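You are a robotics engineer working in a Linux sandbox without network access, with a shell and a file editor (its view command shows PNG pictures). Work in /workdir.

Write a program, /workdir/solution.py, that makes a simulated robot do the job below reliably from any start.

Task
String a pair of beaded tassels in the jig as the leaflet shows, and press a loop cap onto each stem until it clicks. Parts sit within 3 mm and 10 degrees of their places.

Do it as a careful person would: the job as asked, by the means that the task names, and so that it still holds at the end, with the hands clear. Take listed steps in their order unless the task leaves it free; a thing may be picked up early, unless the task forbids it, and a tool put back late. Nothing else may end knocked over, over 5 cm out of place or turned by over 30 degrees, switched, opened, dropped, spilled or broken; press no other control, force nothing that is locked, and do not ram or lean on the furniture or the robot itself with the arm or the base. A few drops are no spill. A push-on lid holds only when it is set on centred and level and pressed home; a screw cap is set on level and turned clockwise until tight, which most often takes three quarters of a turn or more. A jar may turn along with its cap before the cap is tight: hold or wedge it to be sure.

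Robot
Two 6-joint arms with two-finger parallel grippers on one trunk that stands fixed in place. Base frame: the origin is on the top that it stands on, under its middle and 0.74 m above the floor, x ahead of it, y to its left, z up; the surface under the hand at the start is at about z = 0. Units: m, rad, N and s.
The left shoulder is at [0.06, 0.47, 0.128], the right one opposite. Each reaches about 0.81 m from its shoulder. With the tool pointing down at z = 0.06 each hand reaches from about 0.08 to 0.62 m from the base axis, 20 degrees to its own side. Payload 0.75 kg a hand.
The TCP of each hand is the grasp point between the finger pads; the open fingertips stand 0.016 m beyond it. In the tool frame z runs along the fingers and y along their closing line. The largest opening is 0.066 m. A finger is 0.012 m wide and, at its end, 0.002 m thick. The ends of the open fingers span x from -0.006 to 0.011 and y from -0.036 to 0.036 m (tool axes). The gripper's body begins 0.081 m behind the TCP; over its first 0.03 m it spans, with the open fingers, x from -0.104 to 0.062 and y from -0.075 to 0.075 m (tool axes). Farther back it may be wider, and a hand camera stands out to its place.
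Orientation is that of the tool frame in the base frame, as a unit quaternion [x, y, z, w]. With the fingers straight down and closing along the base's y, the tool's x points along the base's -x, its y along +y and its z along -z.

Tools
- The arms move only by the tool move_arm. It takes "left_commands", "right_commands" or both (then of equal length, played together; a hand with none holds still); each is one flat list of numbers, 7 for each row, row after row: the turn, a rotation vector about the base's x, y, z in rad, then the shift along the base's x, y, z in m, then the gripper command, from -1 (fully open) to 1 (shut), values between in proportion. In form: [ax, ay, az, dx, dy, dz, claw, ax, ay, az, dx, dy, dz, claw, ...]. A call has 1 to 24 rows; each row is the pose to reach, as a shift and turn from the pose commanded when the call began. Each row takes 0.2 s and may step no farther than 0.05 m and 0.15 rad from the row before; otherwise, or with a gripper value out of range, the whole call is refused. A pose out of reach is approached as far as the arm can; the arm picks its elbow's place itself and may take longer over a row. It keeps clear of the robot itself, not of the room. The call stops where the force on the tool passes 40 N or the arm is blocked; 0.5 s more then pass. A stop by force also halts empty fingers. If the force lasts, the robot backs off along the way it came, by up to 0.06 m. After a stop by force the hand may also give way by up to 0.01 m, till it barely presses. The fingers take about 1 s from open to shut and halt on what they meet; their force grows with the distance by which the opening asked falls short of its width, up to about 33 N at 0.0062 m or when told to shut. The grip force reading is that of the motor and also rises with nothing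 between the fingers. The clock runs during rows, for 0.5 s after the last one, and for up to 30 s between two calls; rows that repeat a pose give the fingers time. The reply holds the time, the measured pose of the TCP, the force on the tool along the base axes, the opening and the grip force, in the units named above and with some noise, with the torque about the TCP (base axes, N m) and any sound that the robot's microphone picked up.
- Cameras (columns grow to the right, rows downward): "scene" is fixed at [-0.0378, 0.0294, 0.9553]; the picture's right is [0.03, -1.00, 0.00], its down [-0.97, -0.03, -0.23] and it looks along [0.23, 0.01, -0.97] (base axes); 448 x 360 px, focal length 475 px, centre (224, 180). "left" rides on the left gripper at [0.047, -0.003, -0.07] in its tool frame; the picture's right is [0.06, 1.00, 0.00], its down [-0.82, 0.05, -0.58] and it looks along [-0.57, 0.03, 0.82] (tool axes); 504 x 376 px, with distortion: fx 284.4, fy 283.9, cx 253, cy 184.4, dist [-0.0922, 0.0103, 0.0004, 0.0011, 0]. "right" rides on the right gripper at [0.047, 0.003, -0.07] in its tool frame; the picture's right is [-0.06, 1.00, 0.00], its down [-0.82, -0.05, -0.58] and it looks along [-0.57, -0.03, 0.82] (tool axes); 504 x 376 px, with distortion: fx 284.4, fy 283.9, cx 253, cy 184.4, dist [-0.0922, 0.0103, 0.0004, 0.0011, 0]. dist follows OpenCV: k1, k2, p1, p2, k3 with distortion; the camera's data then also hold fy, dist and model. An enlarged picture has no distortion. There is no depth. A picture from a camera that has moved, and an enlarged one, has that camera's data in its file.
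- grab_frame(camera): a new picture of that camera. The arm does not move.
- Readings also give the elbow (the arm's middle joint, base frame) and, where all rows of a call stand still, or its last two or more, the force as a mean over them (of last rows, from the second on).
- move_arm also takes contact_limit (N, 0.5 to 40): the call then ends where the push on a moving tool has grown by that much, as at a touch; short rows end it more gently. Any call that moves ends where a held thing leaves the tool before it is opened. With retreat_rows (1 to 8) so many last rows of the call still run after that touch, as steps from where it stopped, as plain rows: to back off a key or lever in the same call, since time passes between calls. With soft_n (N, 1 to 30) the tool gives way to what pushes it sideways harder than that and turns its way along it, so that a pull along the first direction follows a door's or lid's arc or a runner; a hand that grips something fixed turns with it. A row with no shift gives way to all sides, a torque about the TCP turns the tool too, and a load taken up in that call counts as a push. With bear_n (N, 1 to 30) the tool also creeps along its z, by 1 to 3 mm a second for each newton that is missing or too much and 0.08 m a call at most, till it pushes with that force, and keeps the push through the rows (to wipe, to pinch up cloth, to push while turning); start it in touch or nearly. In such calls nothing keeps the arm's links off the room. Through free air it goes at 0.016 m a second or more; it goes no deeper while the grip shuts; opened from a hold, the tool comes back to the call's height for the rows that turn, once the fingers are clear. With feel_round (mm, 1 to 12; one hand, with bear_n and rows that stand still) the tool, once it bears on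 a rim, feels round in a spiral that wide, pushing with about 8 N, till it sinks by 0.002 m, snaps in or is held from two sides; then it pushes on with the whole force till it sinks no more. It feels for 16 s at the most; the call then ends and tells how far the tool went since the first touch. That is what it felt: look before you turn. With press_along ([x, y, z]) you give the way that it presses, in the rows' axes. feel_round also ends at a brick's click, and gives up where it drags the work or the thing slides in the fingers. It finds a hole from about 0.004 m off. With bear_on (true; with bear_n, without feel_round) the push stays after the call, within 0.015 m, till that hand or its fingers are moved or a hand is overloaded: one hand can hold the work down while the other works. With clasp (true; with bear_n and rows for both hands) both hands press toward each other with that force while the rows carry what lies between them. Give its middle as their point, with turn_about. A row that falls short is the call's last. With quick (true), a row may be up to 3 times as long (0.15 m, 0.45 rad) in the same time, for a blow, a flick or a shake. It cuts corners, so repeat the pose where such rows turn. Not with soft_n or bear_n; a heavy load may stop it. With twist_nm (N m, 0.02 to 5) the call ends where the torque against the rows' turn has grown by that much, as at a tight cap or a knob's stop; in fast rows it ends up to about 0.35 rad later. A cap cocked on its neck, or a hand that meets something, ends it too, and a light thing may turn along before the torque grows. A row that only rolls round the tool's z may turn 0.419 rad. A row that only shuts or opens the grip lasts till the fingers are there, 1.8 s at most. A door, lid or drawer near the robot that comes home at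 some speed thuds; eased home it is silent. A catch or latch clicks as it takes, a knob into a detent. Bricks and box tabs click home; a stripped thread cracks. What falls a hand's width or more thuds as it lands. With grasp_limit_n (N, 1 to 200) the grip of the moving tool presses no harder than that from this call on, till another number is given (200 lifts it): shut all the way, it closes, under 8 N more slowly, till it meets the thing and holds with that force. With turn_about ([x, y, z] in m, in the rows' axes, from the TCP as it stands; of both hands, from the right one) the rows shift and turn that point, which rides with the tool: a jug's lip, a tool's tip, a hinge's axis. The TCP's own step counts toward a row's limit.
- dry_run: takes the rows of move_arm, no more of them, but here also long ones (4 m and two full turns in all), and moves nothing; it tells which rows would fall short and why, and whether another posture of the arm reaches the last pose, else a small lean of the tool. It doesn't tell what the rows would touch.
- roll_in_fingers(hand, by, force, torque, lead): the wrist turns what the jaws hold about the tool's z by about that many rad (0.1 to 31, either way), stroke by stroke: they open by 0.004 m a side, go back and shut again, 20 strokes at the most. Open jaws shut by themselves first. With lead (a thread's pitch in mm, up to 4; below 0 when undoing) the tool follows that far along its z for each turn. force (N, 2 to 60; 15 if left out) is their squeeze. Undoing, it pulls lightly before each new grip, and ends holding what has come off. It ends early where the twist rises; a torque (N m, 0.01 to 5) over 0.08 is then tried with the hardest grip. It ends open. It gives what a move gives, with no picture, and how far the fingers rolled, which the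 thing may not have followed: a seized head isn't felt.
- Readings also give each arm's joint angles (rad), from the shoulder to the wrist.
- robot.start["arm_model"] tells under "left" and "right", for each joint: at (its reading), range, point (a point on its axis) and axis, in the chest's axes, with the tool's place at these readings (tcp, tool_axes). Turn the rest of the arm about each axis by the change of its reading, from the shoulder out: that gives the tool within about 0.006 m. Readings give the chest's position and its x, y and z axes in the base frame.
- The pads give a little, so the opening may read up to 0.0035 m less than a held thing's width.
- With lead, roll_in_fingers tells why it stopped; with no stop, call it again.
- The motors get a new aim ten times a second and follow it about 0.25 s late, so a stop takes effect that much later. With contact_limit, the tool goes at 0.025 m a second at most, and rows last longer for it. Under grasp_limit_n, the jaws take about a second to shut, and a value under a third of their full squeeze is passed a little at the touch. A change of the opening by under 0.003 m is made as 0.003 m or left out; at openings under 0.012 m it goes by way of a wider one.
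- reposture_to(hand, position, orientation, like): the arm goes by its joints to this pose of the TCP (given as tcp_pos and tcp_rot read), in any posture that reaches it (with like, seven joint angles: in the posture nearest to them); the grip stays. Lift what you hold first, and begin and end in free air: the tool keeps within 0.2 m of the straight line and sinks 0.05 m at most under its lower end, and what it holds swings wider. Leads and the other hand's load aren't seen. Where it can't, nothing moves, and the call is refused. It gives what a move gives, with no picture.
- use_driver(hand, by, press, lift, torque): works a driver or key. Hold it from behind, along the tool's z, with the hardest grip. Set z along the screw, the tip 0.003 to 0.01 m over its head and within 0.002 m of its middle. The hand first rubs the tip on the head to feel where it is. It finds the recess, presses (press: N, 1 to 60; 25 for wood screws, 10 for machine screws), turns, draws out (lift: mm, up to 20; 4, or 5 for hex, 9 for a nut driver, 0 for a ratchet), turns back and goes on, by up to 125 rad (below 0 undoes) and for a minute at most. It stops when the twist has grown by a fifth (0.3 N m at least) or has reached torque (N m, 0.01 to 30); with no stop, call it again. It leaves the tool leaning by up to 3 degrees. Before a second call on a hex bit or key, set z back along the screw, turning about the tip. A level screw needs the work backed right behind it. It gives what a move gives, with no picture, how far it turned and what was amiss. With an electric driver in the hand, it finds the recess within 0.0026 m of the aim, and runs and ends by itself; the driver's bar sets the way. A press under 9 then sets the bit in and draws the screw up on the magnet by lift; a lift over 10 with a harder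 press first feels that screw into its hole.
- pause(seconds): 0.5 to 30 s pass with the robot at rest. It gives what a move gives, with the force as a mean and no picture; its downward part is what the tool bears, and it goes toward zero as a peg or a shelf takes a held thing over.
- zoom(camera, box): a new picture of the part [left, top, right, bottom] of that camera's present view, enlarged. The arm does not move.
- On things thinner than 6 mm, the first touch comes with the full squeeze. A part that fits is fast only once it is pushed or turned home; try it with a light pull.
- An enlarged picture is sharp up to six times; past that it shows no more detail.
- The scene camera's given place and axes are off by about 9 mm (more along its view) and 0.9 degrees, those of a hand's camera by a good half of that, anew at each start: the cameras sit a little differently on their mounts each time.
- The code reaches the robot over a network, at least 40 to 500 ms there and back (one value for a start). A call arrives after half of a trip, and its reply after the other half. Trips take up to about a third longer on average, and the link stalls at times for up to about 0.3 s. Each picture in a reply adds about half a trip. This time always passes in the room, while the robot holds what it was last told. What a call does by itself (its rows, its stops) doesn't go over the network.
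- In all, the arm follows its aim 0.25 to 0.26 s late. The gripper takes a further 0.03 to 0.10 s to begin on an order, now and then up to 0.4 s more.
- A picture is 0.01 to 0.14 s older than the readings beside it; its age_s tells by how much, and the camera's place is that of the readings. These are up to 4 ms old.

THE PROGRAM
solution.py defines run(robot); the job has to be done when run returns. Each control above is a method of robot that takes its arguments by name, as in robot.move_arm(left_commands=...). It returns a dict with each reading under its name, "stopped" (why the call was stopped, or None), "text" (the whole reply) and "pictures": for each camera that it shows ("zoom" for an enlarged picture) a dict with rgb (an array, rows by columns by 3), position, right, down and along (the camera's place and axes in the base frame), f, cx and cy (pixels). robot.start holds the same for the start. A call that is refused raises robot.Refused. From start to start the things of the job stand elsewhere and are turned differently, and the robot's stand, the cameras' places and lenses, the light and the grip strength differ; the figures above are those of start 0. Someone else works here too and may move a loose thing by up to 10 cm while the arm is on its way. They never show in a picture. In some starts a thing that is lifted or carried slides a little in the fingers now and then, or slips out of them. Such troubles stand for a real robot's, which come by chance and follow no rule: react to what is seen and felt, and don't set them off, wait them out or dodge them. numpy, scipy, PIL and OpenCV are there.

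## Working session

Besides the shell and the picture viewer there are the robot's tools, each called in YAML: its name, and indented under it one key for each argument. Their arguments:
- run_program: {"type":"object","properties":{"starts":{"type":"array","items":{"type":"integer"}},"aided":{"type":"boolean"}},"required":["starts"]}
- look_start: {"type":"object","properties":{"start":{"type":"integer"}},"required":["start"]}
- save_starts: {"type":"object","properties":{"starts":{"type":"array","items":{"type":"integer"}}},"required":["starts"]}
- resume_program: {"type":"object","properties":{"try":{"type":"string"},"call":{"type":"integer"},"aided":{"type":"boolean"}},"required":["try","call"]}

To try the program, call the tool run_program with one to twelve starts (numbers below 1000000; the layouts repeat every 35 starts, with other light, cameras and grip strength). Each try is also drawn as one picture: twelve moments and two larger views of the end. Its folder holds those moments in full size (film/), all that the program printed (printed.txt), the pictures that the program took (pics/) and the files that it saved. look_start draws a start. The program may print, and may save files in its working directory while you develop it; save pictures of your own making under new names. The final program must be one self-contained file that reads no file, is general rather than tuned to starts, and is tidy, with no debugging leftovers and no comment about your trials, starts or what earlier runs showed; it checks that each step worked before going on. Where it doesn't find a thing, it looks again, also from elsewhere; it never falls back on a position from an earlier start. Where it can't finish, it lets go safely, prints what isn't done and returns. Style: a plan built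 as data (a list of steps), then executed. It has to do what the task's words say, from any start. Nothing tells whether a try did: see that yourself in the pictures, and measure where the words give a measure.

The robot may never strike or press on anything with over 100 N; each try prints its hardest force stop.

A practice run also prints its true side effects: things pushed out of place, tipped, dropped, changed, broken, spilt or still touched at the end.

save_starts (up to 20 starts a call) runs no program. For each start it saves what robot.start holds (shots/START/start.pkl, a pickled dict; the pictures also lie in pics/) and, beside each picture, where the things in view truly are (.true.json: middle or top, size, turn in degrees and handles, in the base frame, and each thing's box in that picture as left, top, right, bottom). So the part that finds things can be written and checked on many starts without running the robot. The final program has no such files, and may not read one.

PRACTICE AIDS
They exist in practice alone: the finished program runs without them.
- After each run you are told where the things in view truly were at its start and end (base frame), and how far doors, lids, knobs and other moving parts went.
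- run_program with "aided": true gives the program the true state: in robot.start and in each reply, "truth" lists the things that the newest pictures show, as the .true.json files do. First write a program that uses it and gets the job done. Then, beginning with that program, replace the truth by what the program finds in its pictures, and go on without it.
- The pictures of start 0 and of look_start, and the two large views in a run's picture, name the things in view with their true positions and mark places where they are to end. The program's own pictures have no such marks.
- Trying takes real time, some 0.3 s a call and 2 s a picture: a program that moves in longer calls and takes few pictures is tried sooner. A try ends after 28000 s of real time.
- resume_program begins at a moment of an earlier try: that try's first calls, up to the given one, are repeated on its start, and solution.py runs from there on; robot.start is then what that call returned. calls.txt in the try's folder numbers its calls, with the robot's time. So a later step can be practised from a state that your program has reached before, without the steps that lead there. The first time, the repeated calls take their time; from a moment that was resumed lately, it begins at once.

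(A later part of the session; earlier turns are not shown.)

run_program:
  starts: [246,247,248,249,250,251,252,253,254,260,268,279]

```text
start 246: the program ran to its end; ended at 1026 s after 641 calls; force stops 0; side effects: none; picture: runs/049_start246/film.png
truly, at the start (base frame, m): tassel jig middle [0.235, 0.021, 0.021], turned 56.0 degrees; pink tassel middle [0.309, 0.311, 0.09], turned 90.0 degrees; brass bell cap middle [0.253, 0.311, 0.016], turned 90.0 degrees; pink silk ball middle [0.325, 0.267, 0.02], turned 60.0 degrees; green drum bead middle [0.272, 0.148, 0.011], turned 76.0 degrees; stone spacer middle [0.343, 0.173, 0.008], turned -79.0 degrees; pearl bead middle [0.07, 0.269, 0.007], turned 0.0 degrees; pink tassel middle [0.309, -0.231, 0.09], turned 90.0 degrees; brass bell cap middle [0.229, -0.266, 0.013], turned -156.0 degrees; pink silk ball middle [0.197, -0.175, 0.02], turned 90.0 degrees; stone spacer middle [0.197, -0.119, 0.013], turned 90.0 degrees; green drum bead middle [0.353, -0.102, 0.01], turned 89.0 degrees; stone spacer middle [0.179, -0.245, 0.013], turned 117.0 degrees; pearl bead middle [0.146, -0.129, 0.008], turned 13.0 degrees; brass loop cap middle [0.214, 0.178, 0.015], turned 69.0 degrees; brass loop cap middle [0.253, -0.175, 0.02], turned 90.0 degrees
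truly, at the end (base frame, m): tassel jig middle [0.235, 0.021, 0.021], turned 56.0 degrees; pink tassel middle [0.263, 0.063, 0.096], turned 76.0 degrees; brass bell cap middle [0.264, 0.062, 0.084], turned 65.0 degrees; pink silk ball middle [0.263, 0.062, 0.103], turned 34.0 degrees; stone spacer middle [0.263, 0.063, 0.15], turned 136.0 degrees; green drum bead middle [0.263, 0.063, 0.135], turned 64.0 degrees; stone spacer middle [0.263, 0.062, 0.119], turned -115.0 degrees; pearl bead middle [0.263, 0.063, 0.162], turned 16.0 degrees; pink tassel middle [0.206, -0.02, 0.096], turned 83.0 degrees; brass bell cap middle [0.206, -0.019, 0.084], turned -54.0 degrees; pink silk ball middle [0.206, -0.02, 0.103], turned 89.0 degrees; stone spacer middle [0.206, -0.02, 0.15], turned 67.0 degrees; green drum bead middle [0.206, -0.019, 0.135], turned 53.0 degrees; stone spacer middle [0.206, -0.02, 0.119], turned 89.0 degrees; pearl bead middle [0.206, -0.02, 0.162], turned 23.0 degrees; brass loop cap middle [0.263, 0.063, 0.182], turned 56.0 degrees
Both tassels are strung and both caps have clicked.

start 247: the program ran to its end; ended at 867 s after 534 calls; force stops 0; side effects: none; picture: runs/049_start247/film.png
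truly, at the start (base frame, m): tassel jig middle [0.247, -0.012, 0.021], turned -180.0 degrees; pink tassel middle [0.359, 0.261, 0.09], turned 90.0 degrees; brass bell cap middle [0.303, 0.261, 0.016], turned 90.0 degrees; pink silk ball middle [0.359, 0.205, 0.02], turned 90.0 degrees; stone spacer middle [0.18, 0.253, 0.005], turned 1.0 degrees; green drum bead middle [0.231, 0.097, 0.01], turned -1.0 degrees; stone spacer middle [0.361, 0.164, 0.013], turned -74.0 degrees; pearl bead middle [0.25, 0.246, 0.015], turned -4.0 degrees; pink tassel middle [0.359, -0.281, 0.09], turned 90.0 degrees; brass bell cap middle [0.303, -0.281, 0.016], turned 90.0 degrees; pink silk ball middle [0.343, -0.212, 0.02], turned 172.0 degrees; stone spacer middle [0.242, -0.127, 0.005], turned 135.0 degrees; green drum bead middle [0.232, -0.305, 0.019], turned 10.0 degrees; stone spacer middle [0.213, -0.185, 0.008], turned 8.0 degrees; pearl bead middle [0.308, -0.316, 0.007], turned -17.0 degrees; brass loop cap middle [0.234, 0.176, 0.015], turned 42.0 degrees
truly, at the end (base frame, m): tassel jig middle [0.247, -0.012, 0.021], turned -180.0 degrees; pink tassel middle [0.197, -0.012, 0.096], turned 61.0 degrees; brass bell cap middle [0.197, -0.012, 0.084], turned 68.0 degrees; pink silk ball middle [0.197, -0.012, 0.103], turned 58.0 degrees; stone spacer middle [0.197, -0.013, 0.15], turned -1.0 degrees; green drum bead middle [0.196, -0.013, 0.135], turned 80.0 degrees; stone spacer middle [0.196, -0.012, 0.119], turned -134.0 degrees; pearl bead middle [0.196, -0.012, 0.162], turned -95.0 degrees; pink tassel middle [0.297, -0.011, 0.096], turned 104.0 degrees; brass bell cap middle [0.297, -0.012, 0.084], turned 30.0 degrees; pink silk ball middle [0.298, -0.012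, 0.103], turned -149.0 degrees; stone spacer middle [0.298, -0.012, 0.15], turned -170.0 degrees; green drum bead middle [0.298, -0.012, 0.135], turned 51.0 degrees; stone spacer middle [0.298, -0.011, 0.119], turned -69.0 degrees; pearl bead middle [0.297, -0.012, 0.162], turned -6.0 degrees; brass loop cap middle [0.197, -0.012, 0.182], turned 1.0 degrees
Both tassels are strung and both caps have clicked.

start 248: the program ran to its end; ended at 942 s after 597 calls; force stops 0; side effects: none; picture: runs/049_start248/film.png
truly, at the start (base frame, m): tassel jig middle [0.23, -0.002, 0.021], turned 164.0 degrees; pink tassel middle [0.309, 0.211, 0.09], turned 90.0 degrees; brass bell cap middle [0.276, 0.161, 0.016], turned -79.0 degrees; pink silk ball middle [0.333, 0.171, 0.02], turned -174.0 degrees; stone spacer middle [0.233, 0.186, 0.013], turned 120.0 degrees; green drum bead middle [0.175, 0.143, 0.019], turned 129.0 degrees; stone spacer middle [0.346, 0.229, 0.005], turned -82.0 degrees; pink tassel middle [0.309, -0.331, 0.09], turned 90.0 degrees; brass bell cap middle [0.163, -0.211, 0.013], turned -132.0 degrees; pink silk ball middle [0.179, -0.313, 0.02], turned -50.0 degrees; stone spacer middle [0.24, -0.262, 0.013], turned -98.0 degrees; green drum bead middle [0.309, -0.275, 0.019], turned 90.0 degrees; stone spacer middle [0.341, -0.227, 0.009], turned 146.0 degrees; pearl bead middle [0.357, -0.189, 0.008], turned 122.0 degrees; brass loop cap middle [0.234, 0.147, 0.015], turned 96.0 degrees; brass loop cap middle [0.228, -0.181, 0.007], turned -130.0 degrees
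truly, at the end (base frame, m): tassel jig middle [0.23, -0.002, 0.021], turned 164.0 degrees; pink tassel middle [0.182, 0.011, 0.096], turned 72.0 degrees; brass bell cap middle [0.182, 0.012, 0.084], turned -99.0 degrees; pink silk ball middle [0.181, 0.012, 0.103], turned 147.0 degrees; stone spacer middle [0.182, 0.012, 0.119], turned 87.0 degrees; green drum bead middle [0.182, 0.012, 0.135], turned 106.0 degrees; stone spacer middle [0.182, 0.011, 0.15], turned -146.0 degrees; pearl bead middle [0.182, 0.011, 0.162], turned -29.0 degrees; pink tassel middle [0.278, -0.015, 0.096], turned 150.0 degrees; brass bell cap middle [0.279, -0.015, 0.084], turned 153.0 degrees; pink silk ball middle [0.278, -0.015, 0.103], turned 55.0 degrees; stone spacer middle [0.278, -0.016, 0.119], turned -97.0 degrees; green drum bead middle [0.278, -0.016, 0.135], turned 119.0 degrees; stone spacer middle [0.278, -0.015, 0.15], turned -172.0 degrees; pearl bead middle [0.278, -0.016, 0.162], turned 73.0 degrees; brass loop cap middle [0.182, 0.011, 0.182], turned 164.0 degrees
Both tassels are strung and both caps have clicked.

start 249: the program ran to its end; ended at 809 s after 535 calls; force stops 0; side effects: none; picture: runs/049_start249/film.png
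truly, at the start (base frame, m): tassel jig middle [0.248, 0.149, 0.021], turned 166.0 degrees; pink tassel middle [0.309, 0.361, 0.09], turned 90.0 degrees; brass bell cap middle [0.253, 0.361, 0.016], turned 90.0 degrees; pink silk ball middle [0.312, 0.293, 0.02], turned 76.0 degrees; stone spacer middle [0.197, 0.305, 0.013], turned 90.0 degrees; green drum bead middle [0.271, 0.323, 0.019], turned -74.0 degrees; stone spacer middle [0.332, 0.232, 0.013], turned -22.0 degrees; pink tassel middle [0.309, -0.181, 0.09], turned 90.0 degrees; brass bell cap middle [0.253, -0.181, 0.016], turned 90.0 degrees; pink silk ball middle [0.197, -0.125, 0.02], turned 90.0 degrees; stone spacer middle [0.197, -0.069, 0.013], turned 90.0 degrees; green drum bead middle [0.38, -0.044, 0.011], turned -154.0 degrees; stone spacer middle [0.333, -0.138, 0.013], turned -162.0 degrees; pearl bead middle [0.335, -0.102, 0.015], turned 100.0 degrees; brass loop cap middle [0.178, 0.235, 0.015], turned -61.0 degrees; brass loop cap middle [0.198, -0.164, 0.015], turned 155.0 degrees
truly, at the end (base frame, m): tassel jig middle [0.248, 0.149, 0.021], turned 166.0 degrees; pink tassel middle [0.2, 0.161, 0.096], turned 44.0 degrees; brass bell cap middle [0.2, 0.161, 0.084], turned 60.0 degrees; pink silk ball middle [0.2, 0.161, 0.103], turned 44.0 degrees; stone spacer middle [0.2, 0.161, 0.119], turned 77.0 degrees; green drum bead middle [0.2, 0.161, 0.135], turned -103.0 degrees; stone spacer middle [0.2, 0.161, 0.15], turned -38.0 degrees; pearl bead middle [0.2, 0.161, 0.162], turned -22.0 degrees; pink tassel middle [0.297, 0.137, 0.096], turned 117.0 degrees; brass bell cap middle [0.297, 0.138, 0.084], turned -22.0 degrees; pink silk ball middle [0.297, 0.137, 0.103], turned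 153.0 degrees; stone spacer middle [0.297, 0.138, 0.15], turned 112.0 degrees; green drum bead middle [0.297, 0.137, 0.135], turned -167.0 degrees; stone spacer middle [0.297, 0.137, 0.119], turned 145.0 degrees; pearl bead middle [0.297, 0.137, 0.162], turned -4.0 degrees; brass loop cap middle [0.2, 0.162, 0.183], turned 168.0 degrees
Both tassels are strung and both caps have clicked.

start 250: the program ran to its end; ended at 783 s after 550 calls; force stops 0; side effects: none; picture: runs/049_start250/film.png
truly, at the start (base frame, m): tassel jig middle [0.21, -0.02, 0.021], turned 176.0 degrees; pink tassel middle [0.309, 0.261, 0.09], turned 90.0 degrees; brass bell cap middle [0.253, 0.261, 0.016], turned 90.0 degrees; pink silk ball middle [0.309, 0.205, 0.02], turned 90.0 degrees; stone spacer middle [0.131, 0.205, 0.005], turned 4.0 degrees; green drum bead middle [0.197, 0.261, 0.019], turned 90.0 degrees; stone spacer middle [0.309, 0.149, 0.013], turned 90.0 degrees; pearl bead middle [0.062, 0.227, 0.007], turned 95.0 degrees; pink tassel middle [0.31, -0.284, 0.09], turned 90.0 degrees; brass bell cap middle [0.254, -0.284, 0.016], turned 90.0 degrees; pink silk ball middle [0.213, -0.196, 0.02], turned -80.0 degrees; stone spacer middle [0.178, -0.125, 0.005], turned -130.0 degrees; green drum bead middle [0.327, -0.244, 0.019], turned -175.0 degrees; stone spacer middle [0.309, -0.172, 0.013], turned 90.0 degrees; pearl bead middle [0.191, -0.295, 0.015], turned 145.0 degrees; brass loop cap middle [0.266, 0.113, 0.007], turned -172.0 degrees
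truly, at the end (base frame, m): tassel jig middle [0.21, -0.02, 0.021], turned 176.0 degrees; pink tassel middle [0.159, -0.016, 0.096], turned 76.0 degrees; brass bell cap middle [0.159, -0.016, 0.084], turned 41.0 degrees; pink silk ball middle [0.16, -0.016, 0.103], turned 54.0 degrees; stone spacer middle [0.159, -0.016, 0.15], turned 14.0 degrees; green drum bead middle [0.159, -0.016, 0.135], turned 108.0 degrees; stone spacer middle [0.159, -0.016, 0.119], turned 76.0 degrees; pearl bead middle [0.16, -0.016, 0.162], turned -174.0 degrees; pink tassel middle [0.26, -0.024, 0.096], turned 98.0 degrees; brass bell cap middle [0.26, -0.023, 0.084], turned 101.0 degrees; pink silk ball middle [0.26, -0.024, 0.103], turned -44.0 degrees; stone spacer middle [0.26, -0.024, 0.15], turned -154.0 degrees; green drum bead middle [0.259, -0.023, 0.135], turned -113.0 degrees; stone spacer middle [0.259, -0.023, 0.119], turned 103.0 degrees; pearl bead middle [0.259, -0.023, 0.162], turned 168.0 degrees; brass loop cap middle [0.16, -0.016, 0.182], turned -5.0 degrees
Both tassels are strung and both caps have clicked.

start 251: the program ran to its end; ended at 858 s after 551 calls; force stops 0; side effects: none; picture: runs/049_start251/film.png
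truly, at the start (base frame, m): tassel jig middle [0.266, 0.025, 0.021], turned -163.0 degrees; pink tassel middle [0.309, 0.311, 0.09], turned 90.0 degrees; brass bell cap middle [0.253, 0.311, 0.016], turned 90.0 degrees; pink silk ball middle [0.309, 0.255, 0.02], turned 90.0 degrees; stone spacer middle [0.123, 0.278, 0.005], turned 158.0 degrees; stone spacer middle [0.333, 0.217, 0.013], turned -16.0 degrees; pearl bead middle [0.248, 0.264, 0.015], turned -150.0 degrees; pink tassel middle [0.309, -0.231, 0.09], turned 90.0 degrees; brass bell cap middle [0.175, -0.244, 0.016], turned -164.0 degrees; pink silk ball middle [0.197, -0.175, 0.02], turned 90.0 degrees; stone spacer middle [0.209, -0.083, 0.009], turned 4.0 degrees; green drum bead middle [0.309, -0.175, 0.019], turned 90.0 degrees; stone spacer middle [0.334, -0.087, 0.009], turned -99.0 degrees; pearl bead middle [0.142, -0.114, 0.007], turned 6.0 degrees; brass loop cap middle [0.21, 0.235, 0.015], turned 103.0 degrees; brass loop cap middle [0.253, -0.175, 0.02], turned 90.0 degrees
truly, at the end (base frame, m): tassel jig middle [0.266, 0.025, 0.021], turned -163.0 degrees; pink tassel middle [0.314, 0.039, 0.096], turned 14.0 degrees; brass bell cap middle [0.314, 0.039, 0.084], turned 8.0 degrees; pink silk ball middle [0.314, 0.039, 0.103], turned 28.0 degrees; stone spacer middle [0.314, 0.039, 0.15], turned 89.0 degrees; green drum bead middle [0.313, 0.039, 0.135], turned 21.0 degrees; stone spacer middle [0.314, 0.039, 0.119], turned -108.0 degrees; pearl bead middle [0.313, 0.039, 0.162], turned 133.0 degrees; pink tassel middle [0.218, 0.01, 0.096], turned 103.0 degrees; brass bell cap middle [0.219, 0.01, 0.084], turned -154.0 degrees; pink silk ball middle [0.218, 0.01, 0.103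], turned 123.0 degrees; stone spacer middle [0.218, 0.01, 0.119], turned 174.0 degrees; green drum bead middle [0.218, 0.011, 0.135], turned 92.0 degrees; stone spacer middle [0.218, 0.01, 0.15], turned -77.0 degrees; pearl bead middle [0.217, 0.01, 0.162], turned 3.0 degrees; brass loop cap middle [0.313, 0.039, 0.183], turned 18.0 degrees
Both tassels are strung and both caps have clicked.

start 252: the program ran to its end; ended at 942 s after 546 calls; force stops 0; side effects: none; picture: runs/049_start252/film.png
truly, at the start (base frame, m): tassel jig middle [0.185, 0.005, 0.021], turned 114.0 degrees; pink tassel middle [0.309, 0.261, 0.09], turned 90.0 degrees; brass bell cap middle [0.301, 0.099, 0.008], turned 53.0 degrees; pink silk ball middle [0.309, 0.205, 0.02], turned 90.0 degrees; green drum bead middle [0.212, 0.274, 0.019], turned -81.0 degrees; stone spacer middle [0.318, 0.155, 0.013], turned 144.0 degrees; pearl bead middle [0.255, 0.224, 0.015], turned 169.0 degrees; pink tassel middle [0.309, -0.281, 0.09], turned 90.0 degrees; brass bell cap middle [0.253, -0.281, 0.016], turned 90.0 degrees; pink silk ball middle [0.197, -0.225, 0.02], turned 90.0 degrees; stone spacer middle [0.213, -0.168, 0.013], turned 177.0 degrees; green drum bead middle [0.33, -0.228, 0.019], turned 46.0 degrees; stone spacer middle [0.331, -0.144, 0.013], turned 103.0 degrees; pearl bead middle [0.197, -0.281, 0.015], turned 90.0 degrees; brass loop cap middle [0.147, 0.135, 0.006], turned 0.0 degrees; brass loop cap middle [0.176, -0.166, 0.015], turned -112.0 degrees
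truly, at the end (base frame, m): tassel jig middle [0.185, 0.005, 0.021], turned 114.0 degrees; pink tassel middle [0.165, 0.051, 0.096], turned 35.0 degrees; brass bell cap middle [0.165, 0.05, 0.084], turned 36.0 degrees; pink silk ball middle [0.165, 0.05, 0.103], turned 72.0 degrees; stone spacer middle [0.165, 0.051, 0.15], turned -81.0 degrees; green drum bead middle [0.165, 0.051, 0.135], turned -112.0 degrees; stone spacer middle [0.165, 0.051, 0.119], turned 114.0 degrees; pearl bead middle [0.165, 0.05, 0.162], turned 177.0 degrees; pink tassel middle [0.205, -0.041, 0.096], turned 105.0 degrees; brass bell cap middle [0.205, -0.04, 0.084], turned 120.0 degrees; pink silk ball middle [0.206, -0.04, 0.103], turned 106.0 degrees; stone spacer middle [0.205, -0.04, 0.119], turned 178.0 degrees; green drum bead middle [0.206, -0.041, 0.135], turned 63.0 degrees; stone spacer middle [0.205, -0.041, 0.15], turned 115.0 degrees; pearl bead middle [0.205, -0.041, 0.162], turned 105.0 degrees; brass loop cap middle [0.165, 0.051, 0.182], turned 114.0 degrees
Both tassels are strung and both caps have clicked.

start 253: the program ran to its end; ended at 781 s after 547 calls; force stops 0; side effects: none; picture: runs/049_start253/film.png
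truly, at the start (base frame, m): tassel jig middle [0.215, 0.082, 0.021], turned -169.0 degrees; pink tassel middle [0.309, 0.311, 0.09], turned 90.0 degrees; brass bell cap middle [0.253, 0.311, 0.016], turned 90.0 degrees; pink silk ball middle [0.309, 0.255, 0.02], turned 90.0 degrees; stone spacer middle [0.219, 0.271, 0.013], turned 176.0 degrees; green drum bead middle [0.197, 0.311, 0.019], turned 90.0 degrees; stone spacer middle [0.309, 0.199, 0.013], turned 90.0 degrees; pearl bead middle [0.072, 0.256, 0.007], turned -140.0 degrees; pink tassel middle [0.309, -0.231, 0.09], turned 90.0 degrees; brass bell cap middle [0.253, -0.231, 0.016], turned 90.0 degrees; pink silk ball middle [0.197, -0.175, 0.02], turned 90.0 degrees; stone spacer middle [0.229, -0.083, 0.005], turned -9.0 degrees; green drum bead middle [0.143, -0.065, 0.011], turned 162.0 degrees; stone spacer middle [0.319, -0.175, 0.013], turned -54.0 degrees; brass loop cap middle [0.219, 0.217, 0.015], turned 3.0 degrees; brass loop cap middle [0.286, -0.129, 0.015], turned 159.0 degrees
truly, at the end (base frame, m): tassel jig middle [0.215, 0.082, 0.021], turned -169.0 degrees; pink tassel middle [0.264, 0.091, 0.096], turned 57.0 degrees; brass bell cap middle [0.264, 0.092, 0.084], turned 82.0 degrees; pink silk ball middle [0.265, 0.091, 0.103], turned 77.0 degrees; stone spacer middle [0.264, 0.091, 0.119], turned 161.0 degrees; green drum bead middle [0.264, 0.091, 0.135], turned 93.0 degrees; stone spacer middle [0.264, 0.091, 0.15], turned 77.0 degrees; pearl bead middle [0.264, 0.091, 0.162], turned -124.0 degrees; pink tassel middle [0.165, 0.072, 0.096], turned -177.0 degrees; brass bell cap middle [0.166, 0.073, 0.084], turned 9.0 degrees; pink silk ball middle [0.165, 0.072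, 0.103], turned -19.0 degrees; stone spacer middle [0.165, 0.072, 0.15], turned -175.0 degrees; green drum bead middle [0.165, 0.073, 0.135], turned 119.0 degrees; stone spacer middle [0.166, 0.073, 0.119], turned 107.0 degrees; pearl bead middle [0.165, 0.072, 0.162], turned -25.0 degrees; brass loop cap middle [0.264, 0.091, 0.182], turned -169.0 degrees
Both tassels are strung and both caps have clicked.

start 254: the program ran to its end; ended at 968 s after 604 calls; force stops 0; side effects: none; picture: runs/049_start254/film.png
truly, at the start (base frame, m): tassel jig middle [0.326, 0.074, 0.021], turned -23.0 degrees; pink tassel middle [0.359, 0.361, 0.09], turned 90.0 degrees; brass bell cap middle [0.303, 0.361, 0.016], turned 90.0 degrees; pink silk ball middle [0.424, 0.306, 0.012], turned 118.0 degrees; stone spacer middle [0.125, 0.343, 0.005], turned 121.0 degrees; green drum bead middle [0.249, 0.374, 0.019], turned 162.0 degrees; stone spacer middle [0.359, 0.249, 0.013], turned 90.0 degrees; pearl bead middle [0.185, 0.322, 0.007], turned 61.0 degrees; pink tassel middle [0.359, -0.168, 0.09], turned 95.0 degrees; brass bell cap middle [0.289, -0.19, 0.016], turned 171.0 degrees; pink silk ball middle [0.283, -0.115, 0.02], turned 156.0 degrees; stone spacer middle [0.238, -0.065, 0.013], turned 95.0 degrees; green drum bead middle [0.354, -0.112, 0.019], turned 95.0 degrees; stone spacer middle [0.35, -0.056, 0.013], turned 95.0 degrees; pearl bead middle [0.248, -0.177, 0.015], turned 95.0 degrees; brass loop cap middle [0.354, 0.194, 0.007], turned -44.0 degrees
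truly, at the end (base frame, m): tassel jig middle [0.326, 0.074, 0.021], turned -23.0 degrees; pink tassel middle [0.28, 0.094, 0.096], turned 49.0 degrees; brass bell cap middle [0.279, 0.093, 0.084], turned 57.0 degrees; pink silk ball middle [0.28, 0.094, 0.103], turned 156.0 degrees; stone spacer middle [0.28, 0.094, 0.15], turned 50.0 degrees; green drum bead middle [0.279, 0.093, 0.135], turned 130.0 degrees; stone spacer middle [0.28, 0.093, 0.119], turned 58.0 degrees; pearl bead middle [0.28, 0.094, 0.162], turned 59.0 degrees; pink tassel middle [0.373, 0.054, 0.096], turned -163.0 degrees; brass bell cap middle [0.372, 0.054, 0.084], turned -154.0 degrees; pink silk ball middle [0.372, 0.054, 0.103], turned -154.0 degrees; stone spacer middle [0.373, 0.055, 0.119], turned 125.0 degrees; green drum bead middle [0.372, 0.055, 0.135], turned 180.0 degrees; stone spacer middle [0.372, 0.055, 0.15], turned -156.0 degrees; pearl bead middle [0.373, 0.054, 0.162], turned 40.0 degrees; brass loop cap middle [0.28, 0.094, 0.182], turned -23.0 degrees
Both tassels are strung and both caps have clicked.

start 260: the program ran to its end; ended at 1022 s after 643 calls; force stops 0; side effects: none; picture: runs/049_start260/film.png
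truly, at the start (base frame, m): tassel jig middle [0.249, 0.102, 0.021], turned 38.0 degrees; pink tassel middle [0.359, 0.361, 0.09], turned 90.0 degrees; brass bell cap middle [0.283, 0.36, 0.016], turned -99.0 degrees; pink silk ball middle [0.373, 0.314, 0.02], turned 42.0 degrees; stone spacer middle [0.294, 0.321, 0.013], turned -177.0 degrees; green drum bead middle [0.26, 0.288, 0.019], turned -105.0 degrees; stone spacer middle [0.393, 0.243, 0.008], turned 97.0 degrees; pearl bead middle [0.172, 0.353, 0.007], turned 176.0 degrees; pink tassel middle [0.36, -0.183, 0.09], turned 90.0 degrees; brass bell cap middle [0.291, -0.216, 0.013], turned 122.0 degrees; pink silk ball middle [0.248, -0.127, 0.02], turned 90.0 degrees; stone spacer middle [0.248, -0.071, 0.013], turned 90.0 degrees; green drum bead middle [0.42, -0.075, 0.011], turned -63.0 degrees; stone spacer middle [0.347, -0.057, 0.013], turned 114.0 degrees; pearl bead middle [0.227, -0.227, 0.008], turned 147.0 degrees; brass loop cap middle [0.202, 0.371, 0.007], turned 138.0 degrees
truly, at the end (base frame, m): tassel jig middle [0.249, 0.102, 0.021], turned 38.0 degrees; pink tassel middle [0.289, 0.133, 0.096], turned 47.0 degrees; brass bell cap middle [0.289, 0.132, 0.084], turned -119.0 degrees; pink silk ball middle [0.289, 0.134, 0.103], turned 16.0 degrees; stone spacer middle [0.289, 0.134, 0.119], turned 162.0 degrees; green drum bead middle [0.289, 0.133, 0.135], turned -115.0 degrees; stone spacer middle [0.289, 0.133, 0.15], turned 89.0 degrees; pearl bead middle [0.289, 0.133, 0.162], turned 163.0 degrees; pink tassel middle [0.21, 0.071, 0.096], turned 164.0 degrees; brass bell cap middle [0.21, 0.072, 0.084], turned -79.0 degrees; pink silk ball middle [0.21, 0.071, 0.103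], turned 134.0 degrees; stone spacer middle [0.209, 0.071, 0.119], turned 69.0 degrees; green drum bead middle [0.21, 0.072, 0.135], turned -2.0 degrees; stone spacer middle [0.21, 0.072, 0.15], turned 70.0 degrees; pearl bead middle [0.21, 0.071, 0.162], turned 140.0 degrees; brass loop cap middle [0.289, 0.133, 0.182], turned -142.0 degrees
Both tassels are strung and both caps have clicked.

start 268: the program ran to its end; ended at 798 s after 559 calls; force stops 0; side effects: none; picture: runs/049_start268/film.png
truly, at the start (base frame, m): tassel jig middle [0.248, 0.037, 0.021], turned 146.0 degrees; pink tassel middle [0.309, 0.311, 0.09], turned 90.0 degrees; brass bell cap middle [0.253, 0.311, 0.016], turned 90.0 degrees; pink silk ball middle [0.309, 0.255, 0.02], turned 90.0 degrees; green drum bead middle [0.206, 0.249, 0.019], turned 79.0 degrees; stone spacer middle [0.335, 0.187, 0.013], turned 15.0 degrees; pearl bead middle [0.175, 0.288, 0.015], turned 123.0 degrees; pink tassel middle [0.309, -0.231, 0.09], turned 90.0 degrees; brass bell cap middle [0.253, -0.25, 0.016], turned -74.0 degrees; pink silk ball middle [0.197, -0.175, 0.02], turned 90.0 degrees; stone spacer middle [0.204, -0.098, 0.013], turned 141.0 degrees; green drum bead middle [0.318, -0.13, 0.019], turned 44.0 degrees; stone spacer middle [0.321, -0.087, 0.009], turned -146.0 degrees; pearl bead middle [0.33, -0.178, 0.015], turned 126.0 degrees; brass loop cap middle [0.185, 0.162, 0.01], turned -90.0 degrees; brass loop cap middle [0.242, -0.156, 0.015], turned 179.0 degrees
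truly, at the end (base frame, m): tassel jig middle [0.248, 0.037, 0.021], turned 146.0 degrees; pink tassel middle [0.206, 0.065, 0.096], turned 60.0 degrees; brass bell cap middle [0.207, 0.065, 0.084], turned 60.0 degrees; pink silk ball middle [0.206, 0.064, 0.103], turned 60.0 degrees; stone spacer middle [0.206, 0.065, 0.15], turned -117.0 degrees; green drum bead middle [0.207, 0.065, 0.135], turned 57.0 degrees; stone spacer middle [0.206, 0.064, 0.119], turned 24.0 degrees; pearl bead middle [0.206, 0.064, 0.162], turned 99.0 degrees; pink tassel middle [0.29, 0.009, 0.096], turned 73.0 degrees; brass bell cap middle [0.29, 0.009, 0.084], turned -72.0 degrees; pink silk ball middle [0.289, 0.009, 0.103], turned 112.0 degrees; stone spacer middle [0.289, 0.009, 0.119], turned -140.0 degrees; green drum bead middle [0.29, 0.009, 0.135], turned 107.0 degrees; stone spacer middle [0.29, 0.009, 0.15], turned -135.0 degrees; pearl bead middle [0.29, 0.009, 0.162], turned 21.0 degrees; brass loop cap middle [0.206, 0.065, 0.182], turned 146.0 degrees
Both tassels are strung and both caps have clicked.

start 279: the program ran to its end; ended at 1243 s after 756 calls; force stops 0; side effects: none; picture: runs/049_start279/film.png
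truly, at the start (base frame, m): tassel jig middle [0.241, 0.145, 0.021], turned -158.0 degrees; pink tassel middle [0.309, 0.361, 0.09], turned 90.0 degrees; brass bell cap middle [0.253, 0.361, 0.016], turned 90.0 degrees; pink silk ball middle [0.318, 0.245, 0.02], turned -95.0 degrees; stone spacer middle [0.109, 0.338, 0.005], turned -154.0 degrees; green drum bead middle [0.197, 0.361, 0.019], turned 90.0 degrees; stone spacer middle [0.161, 0.359, 0.005], turned -80.0 degrees; pearl bead middle [0.253, 0.305, 0.015], turned 90.0 degrees; pink tassel middle [0.309, -0.181, 0.09], turned 90.0 degrees; brass bell cap middle [0.253, -0.181, 0.016], turned 90.0 degrees; pink silk ball middle [0.212, -0.137, 0.02], turned -45.0 degrees; stone spacer middle [0.177, -0.036, 0.009], turned -57.0 degrees; green drum bead middle [0.35, -0.096, 0.01], turned 92.0 degrees; stone spacer middle [0.334, -0.033, 0.005], turned 23.0 degrees; pearl bead middle [0.18, -0.188, 0.015], turned 110.0 degrees; brass loop cap middle [0.182, 0.274, 0.014], turned -69.0 degrees
truly, at the end (base frame, m): tassel jig middle [0.241, 0.145, 0.021], turned -158.0 degrees; pink tassel middle [0.287, 0.164, 0.096], turned 70.0 degrees; brass bell cap middle [0.286, 0.163, 0.084], turned 35.0 degrees; pink silk ball middle [0.288, 0.164, 0.103], turned -65.0 degrees; stone spacer middle [0.288, 0.164, 0.15], turned 162.0 degrees; green drum bead middle [0.287, 0.164, 0.135], turned 99.0 degrees; stone spacer middle [0.287, 0.163, 0.119], turned -29.0 degrees; pearl bead middle [0.287, 0.164, 0.162], turned 107.0 degrees; pink tassel middle [0.195, 0.127, 0.096], turned 140.0 degrees; pink silk ball middle [0.194, 0.126, 0.103], turned 3.0 degrees; green drum bead middle [0.194, 0.127, 0.135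], turned 111.0 degrees; stone spacer middle [0.195, 0.126, 0.15], turned 7.0 degrees; brass loop cap middle [0.287, 0.164, 0.182], turned -158.0 degrees; brass loop cap middle [0.195, 0.126, 0.183], turned -32.0 degrees; pink scarf middle [0.345, 0.558, 0.018], its own corners [[0.384, 0.533, 0.001], [0.445, 0.64, 0.001], [0.25, 0.651, 0.001], [0.216, 0.491, 0.001]], 37% lying open; yellow t-shirt middle [0.322, -0.394, 0.009], its own corners (two of the hem, then the upper outer ends) [[0.388, -0.273, 0.002], [0.381, -0.275, 0.016], [0.459, -0.375, 0.009], [0.468, -0.385, 0.01]], the middle of its top edge [0.226, -0.297, 0.023], 32% lying open
Trouble on the right stem: the loop cap does not show from above.
Trouble on the right stem: the loop cap does not show on its stem.
Trouble on the right stem: the loop cap does not show on its stem.
Trouble on the right stem: the loop cap does not show on its stem.
Trouble on the right stem: the loop cap does not show on its stem.
Trouble on the right stem: the loop cap does not show on its stem.
Trouble on the right stem: the loop cap does not show on its stem.
Not done on the right stem: turn the loop and press the cap home.
```

View /workdir/runs/049_start279/film.png

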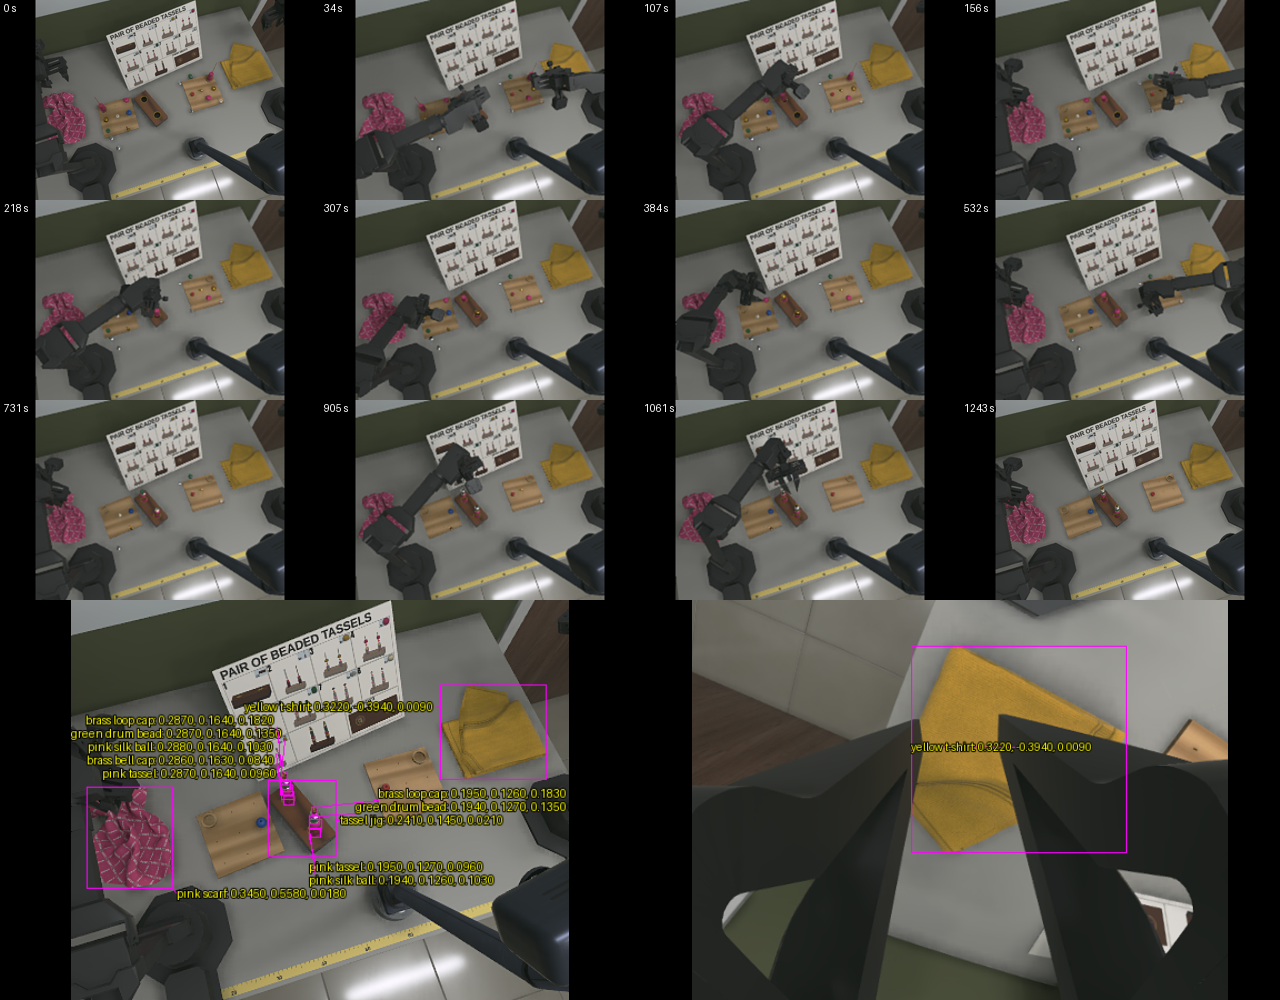

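```bash
cd /workdir; cat src/i_cap.py; ls runs/049_start279; tail -150 runs/049_start279/calls.txt | cut -c1-200; cat tmp/seq.py
```

```text
# ---------------------------------------------------------------- the loop caps

# Where the middle of a cap's top lies when the fingertips, shut on its loop, bear on it.
TIP_SPOT = np.array([4, 0, 15.7]) * MM
LOOP_JAWS, LOOP_TOLERANCE = 18 * MM, 8 * DEG
PRESS_FORCES = (8, 14, 19, 23, 26)


def loop_error(room, cap):
    """By how much a cap has to turn for its loop to run along the jig."""
    loop, wanted = cap.axes[:, 0], room.lengthwise()
    return (np.arctan2(np.cross(loop, wanted)[2], loop @ wanted) + np.pi / 2) % np.pi - np.pi / 2


def on_loop(cap, yaw, pitch):
    """The tool's pose with the fingertips on a cap's top."""
    axes = tool_axes(yaw, pitch)
    return Pose(cap.position + UP * KINDS["loop cap"].foot - axes @ TIP_SPOT, axes)


def choose_stroke(room, stem, cap, active):
    """An arm, a yaw to take the loop at, a yaw to turn it to, and a pitch; the turn is as complete as can be."""
    error, options = loop_error(room, cap), []
    first = np.arctan2(cap.axes[1, 0], cap.axes[0, 0])
    start, extra, share, pitch = grid([first, first + np.pi], [0, -np.pi * np.sign(error)], [1, 0.5],
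                                      np.arange(-30, 31, 10) * DEG).T
    end = start + (error + extra) * share
    for arm in room.arms:
        stations = [shifted(on_loop(cap, start, pitch), UP * APPROACH)]
        stations += [on_loop(cap, yaw, pitch) for yaw in np.linspace(start, end, 6)]
        costs = pose_costs(room.obstacles(arm, [stem]), stations, LOOP_JAWS, 2 * MM)
        costs += (pitch / (12 * DEG)) ** 2 + np.abs(end - start) + 30 * (share < 1) + 3 * (arm is not active)
        options.append((costs.min(), arm, *np.c_[start, end, pitch][costs.argmin()]))
    cost, *stroke = min(options, key=lambda option: option[0])
    if not np.isfinite(cost):
        raise Trouble("there is no way to the loop")
    return stroke


def press(room, arm, stem, goal):
    """Bears down on a cap ever harder till it clicks, and eases off."""
    for force in PRESS_FORCES:
        if room.has_clicked(stem) or arm.push(goal, TIP_SPOT, -UP * force):
            break
        DEV('down', arm, goal, TIP_SPOT)  # dev
    arm.glide(goal, 0.3)


def fasten(room, stem, kind):
    """Takes a cap by its loop, turns the loop along the jig and presses the cap home."""
    for _ in range(4):
        if stem.strung[-1] is not kind:
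            string(room, stem, kind)
        arm = next((arm for arm in room.arms if not is_parked(arm)), stem.arm)
        cap = find_topmost(room, arm, stem)
        if cap is None:
            if not room.has_clicked(stem):
                stem.strung.pop()
                room.stale = True
            raise Trouble("the loop cap does not show on its stem")
        if room.has_clicked(stem) and abs(loop_error(room, cap)) < LOOP_TOLERANCE:
            return
        arm, start, end, pitch = choose_stroke(room, stem, cap, arm)
        arm.jaws = LOOP_JAWS
        travel(room, arm, shifted(on_loop(cap, start, pitch), UP * APPROACH))
        cap = find_upright(arm, LOOPED_CAP, cap.position, SEARCH_REACH, kind.colour)
        if cap is None:
            raise Trouble("the loop cap does not show from above")
        stem.tip = np.r_[cap.position[:2], stem.tip[2]]
        descend(arm, shifted(on_loop(cap, start, pitch), UP * 2.5 * MM), UP * APPROACH)
        arm.set_jaws(0, grasp_limit_n=GRIP_FORCE)
        DEV('shut', arm)  # dev
        if arm.opening < 4 * MM:
            yaws = np.linspace(start, end, 2 + int(abs(end - start) / 0.15))
            arm.follow(list(arm.kinematics.posture(*on_loop(cap, yaws, pitch + 0 * yaws))), 0.5)
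            DEV('hover', arm, on_loop(cap, end, pitch), TIP_SPOT)  # dev
            if not room.has_clicked(stem):
                press(room, arm, stem, on_loop(cap, end, pitch))
        withdraw(arm, stem, LOOP_JAWS)
    raise Trouble("the loop does not run along the jig" if room.has_clicked(stem) else "the loop cap did not click")
calls.txt
film
film.png
pics
printed.txt
solution.py
607 998.7 s move_arm
608 998.9 s zoom
609 1006.5 s move_arm
610 1008.4 s move_arm
611 1008.6 s zoom
612 1010.3 s move_arm
613 1011.6 s move_arm
614 1013.3 s move_arm
615 1014.4 s move_arm
616 1015.7 s move_arm
617 1017.2 s move_arm
618 1017.4 s zoom
619 1020.6 s move_arm
620 1024.1 s move_arm
621 1025.2 s move_arm
622 1025.4 s zoom
623 1027.1 s move_arm
624 1028.4 s move_arm
625 1028.6 s zoom
626 1030.5 s move_arm
627 1030.8 s zoom
628 1032.7 s move_arm
629 1033.8 s move_arm
630 1035.2 s move_arm
631 1036.5 s move_arm
632 1037.6 s move_arm
633 1038.7 s move_arm
634 1040.4 s move_arm
635 1040.6 s zoom
636 1042.4 s move_arm
637 1043.7 s move_arm
638 1043.9 s zoom
639 1044.3 s zoom
640 1049.7 s move_arm
641 1053.0 s move_arm
642 1053.2 s zoom
643 1055.0 s move_arm
644 1056.2 s move_arm
645 1057.5 s move_arm
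646 1057.7 s zoom
647 1060.8 s move_arm
648 1062.3 s move_arm
649 1062.5 s zoom
650 1065.5 s move_arm
651 1067.2 s move_arm
652 1068.3 s move_arm
653 1068.5 s zoom
654 1070.3 s move_arm
655 1071.2 s move_arm
656 1072.8 s move_arm
657 1073.0 s zoom
658 1075.7 s move_arm
659 1077.2 s move_arm
660 1077.4 s zoom
661 1080.6 s move_arm
662 1082.3 s move_arm
663 1083.4 s move_arm
664 1083.6 s zoom
665 1085.6 s move_arm
666 1086.5 s move_arm
667 1088.1 s move_arm
668 1088.3 s zoom
669 1091.1 s move_arm
670 1092.6 s move_arm
671 1092.8 s zoom
672 1096.1 s move_arm
673 1097.8 s move_arm
674 1098.9 s move_arm
675 1099.1 s zoom
676 1101.2 s move_arm
677 1102.2 s move_arm
678 1103.7 s move_arm
679 1103.9 s zoom
680 1106.8 s move_arm
681 1108.3 s move_arm
682 1108.5 s zoom
683 1111.8 s move_arm
684 1113.5 s move_arm
685 1114.6 s move_arm
686 1114.8 s zoom
687 1116.9 s move_arm
688 1117.8 s move_arm
689 1119.3 s move_arm
690 1119.5 s zoom
691 1122.4 s move_arm
692 1124.0 s move_arm
693 1124.2 s zoom
694 1127.3 s move_arm
695 1129.0 s move_arm
696 1130.1 s move_arm
697 1130.3 s zoom
698 1132.4 s move_arm
699 1133.3 s move_arm
700 1134.8 s move_arm
701 1135.0 s zoom
702 1137.9 s move_arm
703 1139.4 s move_arm
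704 1139.6 s zoom
705 1142.8 s move_arm
706 1144.5 s move_arm
707 1145.6 s move_arm
708 1145.8 s zoom
709 1147.7 s move_arm
710 1148.6 s move_arm
711 1150.1 s move_arm
712 1154.1 s move_arm
713 1157.3 s move_arm
714 1157.5 s zoom
715 1166.3 s move_arm
716 1166.5 s zoom
717 1181.6 s move_arm
718 1181.8 s zoom
719 1183.7 s move_arm
720 1185.5 s move_arm
721 1186.6 s move_arm
722 1187.7 s move_arm
723 1189.2 s move_arm
724 1190.7 s move_arm
725 1190.9 s zoom
726 1193.4 s move_arm
727 1197.5 s move_arm
728 1197.7 s zoom
729 1199.8 s move_arm
730 1200.0 s zoom
731 1202.2 s move_arm
732 1202.5 s zoom
733 1205.2 s move_arm
734 1206.5 s move_arm
735 1207.8 s move_arm
736 1209.2 s move_arm
737 1210.9 s move_arm
738 1211.1 s zoom
739 1213.7 s move_arm
740 1215.0 s move_arm
741 1215.2 s zoom
742 1215.8 s zoom
743 1220.0 s move_arm
744 1223.5 s move_arm
745 1223.7 s zoom
746 1226.4 s move_arm
747 1228.1 s move_arm
748 1229.2 s move_arm
749 1233.8 s move_arm
750 1234.9 s move_arm
751 1236.0 s move_arm
752 1237.3 s move_arm
753 1238.4 s move_arm
754 1239.7 s move_arm
755 1239.9 s zoom
756 1243.2 s move_arm
import glob,json,numpy as np,sys
run=sys.argv[1]; a,b=int(sys.argv[2]),int(sys.argv[3])
fs=sorted(glob.glob(f'runs/{run}/pics/*.json'),key=lambda p:int(p.split('/')[-1].split('_')[0]))
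for f in fs:
    n=int(f.split('/')[-1].split('_')[0])
    if 'true' in f or not a<=n<=b: continue
    d=json.load(open(f)); p=np.array(d['position']); al=np.array(d['along']); r=np.array(d['right']); dn=np.array(d['down'])
    from PIL import Image
    w,h=Image.open(f[:-5]+'.png').size
    ray=al+r*(w/2-d['cx'])/d['f']+dn*(h/2-d['cy'])/d['f']
    g=p+ray*(0.008-p[2])/ray[2]
    if 'zoom' in f: print(f.split('/')[-1],np.round(p*1e3),np.round(g*1e3),round(d['f']))
    else: print(f.split('/')[-1][:-5],end=' ')
```

```bash
cd /workdir; python3 tmp/seq.py 049_start279 0 1000 | tail -62; cat mont.py
```

```text
582_zoom.json [300. 174. 298.] [295. 146.   8.] 1478
586_zoom.json [290. 302. 134.] [258. 289.   8.] 970
592_zoom.json [296. 301. 135.] [242. 290.   8.] 1243
597_zoom.json [332. 119. 282.] [239. 226.   8.] 803
600_zoom.json [314. 222. 281.] [254.  68.   8.] 822
602_zoom.json [333. 170. 278.] [211. 149.   8.] 1267
606_zoom.json [332. 168. 263.] [221. 148.   8.] 1260
608_zoom.json [331. 168. 254.] [223. 148.   8.] 1256
611_zoom.json [332. 168. 284.] [250. 155.   8.] 1372
615_zoom.json [ 189. -265.  116.] [ 182. -203.    8.] 838
618_zoom.json [ 177. -189.  144.] [ 182. -206.    8.] 913
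625_zoom.json [ 178. -185.  144.] [ 178. -209.    8.] 1057
629_zoom.json [234.  90. 280.] [166. 237.   8.] 728
631_zoom.json [205.  91. 279.] [201. 205.   8.] 728
633_zoom.json [259.  77. 280.] [150. 246.   8.] 707
635_zoom.json [200. 102. 298.] [217. 193.   8.] 881
637_zoom.json [226.  69. 279.] [163. 247.   8.] 688
639_zoom.json [209. 118. 285.] [203. 147.   8.] 1058
647_zoom.json [211. 118. 261.] [202. 142.   8.] 1069
649_zoom.json [210. 117. 253.] [203. 140.   8.] 1058
652_zoom.json [208. 116. 286.] [204. 139.   8.] 1280
656_zoom.json [ 251. -140.  144.] [ 264. -133.    8.] 920
659_zoom.json [ 289. -184.  119.] [ 266. -132.    8.] 803
663_zoom.json [ 253. -133.  143.] [ 264. -134.    8.] 905
670_zoom.json [ 256. -132.  140.] [ 265. -132.    8.] 686
674_zoom.json [270.  41. 192.] [-551.  964.    8.] 715
677_zoom.json [231.  23. 183.] [-33. 968.   8.] 588
679_zoom.json [261.  51. 187.] [ 2096. -2060.     8.] 690
687_zoom.json [259.  51. 168.] [ 1874. -1824.     8.] 687
690_zoom.json [262.  52. 192.] [-771. 1137.    8.] 662
691_zoom.json [262.  52. 193.] [-774. 1139.    8.] 662
694_zoom.json [174. 144. 301.] [255.  53.   8.] 833
698_zoom.json [174. 142. 333.] [249.  65.   8.] 1316
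702_zoom.json [243. 121. 283.] [130. 102.   8.] 796
706_zoom.json [160. 108. 296.] [275. 110.   8.] 787
710_zoom.json [160. 109. 326.] [268. 110.   8.] 1244
713_zoom.json [239. 136. 283.] [136.  84.   8.] 802
717_zoom.json [160. 109. 296.] [275. 109.   8.] 787
721_zoom.json [160. 109. 326.] [268. 109.   8.] 1244
724_zoom.json [238. 138. 282.] [135.  81.   8.] 793
728_zoom.json [160. 108. 296.] [276. 110.   8.] 787
732_zoom.json [159. 109. 326.] [266. 109.   8.] 1241
735_zoom.json [239. 137. 283.] [134.  83.   8.] 794
739_zoom.json [160. 110. 297.] [275. 108.   8.] 793
744_zoom.json [160. 109. 327.] [266. 108.   8.] 1258
747_zoom.json [238. 136. 281.] [135.  83.   8.] 787
751_zoom.json [159. 109. 295.] [276. 109.   8.] 788
755_zoom.json [159. 108. 326.] [268. 109.   8.] 1259
758_zoom.json [239. 136. 282.] [135.  82.   8.] 799
762_zoom.json [159. 109. 295.] [276. 109.   8.] 789
768_zoom.json [220. 271. 133.] [184. 249.   8.] 985
770_zoom.json [196. 322. 116.] [182. 256.   8.] 944
773_zoom.json [230. 285. 116.] [180. 257.   8.] 910
780_zoom.json [232. 283. 121.] [159. 245.   8.] 824
783_zoom.json [155. 175. 258.] [585.  49.   8.] 1101
785_zoom.json [208. 246. 264.] [420. -65.   8.] 1020
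787_zoom.json [210. 175. 255.] [494.  48.   8.] 831
793_zoom.json [209. 176. 244.] [480.  51.   8.] 831
796_zoom.json [210. 179. 276.] [421.  79.   8.] 1101
797_zoom.json [210. 179. 276.] [421.  79.   8.] 1101
800_zoom.json [259. 191. 295.] [355. 125.   8.] 832
810_zoom.json [244. 147. 299.] [369. 188.   8.] 1154
import sys, cv2, numpy as np
def mont(files, out, cols=4, scale=1.0, labels=None):
    ims=[cv2.imread(f) if isinstance(f,str) else f for f in files]
    h=max(i.shape[0] for i in ims); w=max(i.shape[1] for i in ims)
    rows=(len(ims)+cols-1)//cols
    M=np.zeros((rows*h,cols*w,3),np.uint8)
    for k,i in enumerate(ims):
        r,c=divmod(k,cols); M[r*h:r*h+i.shape[0],c*w:c*w+i.shape[1]]=i
        if labels: cv2.putText(M,str(labels[k]),(c*w+4,r*h+18),0,0.55,(0,255,255),1,cv2.LINE_AA)
    if scale!=1: M=cv2.resize(M,None,fx=scale,fy=scale,interpolation=cv2.INTER_AREA if scale<1 else cv2.INTER_CUBIC)
    cv2.imwrite(out,M)
if __name__=='__main__':
    mont(sys.argv[4:],sys.argv[1],int(sys.argv[2]),float(sys.argv[3]),[f.split('/')[-1][:-4] for f in sys.argv[4:]])
```

save_starts:
  starts: [279]

```text
shots/279: start.pkl, pics/000_scene.true.json, pics/000_right.true.json, pics/000_left.true.json
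```

```bash
cd /workdir; P=runs/049_start279/pics; python3 mont.py tmp/m.png 4 0.7 $P/687_zoom.png $P/690_zoom.png $P/691_zoom.png $P/694_zoom.png $P/698_zoom.png $P/702_zoom.png $P/706_zoom.png $P/710_zoom.png $P/713_zoom.png $P/717_zoom.png $P/721_zoom.png $P/724_zoom.png; python3 -c "
from PIL import Image; print(Image.open('/workdir/tmp/m.png').size)"
```

```text
(1411, 790)
```

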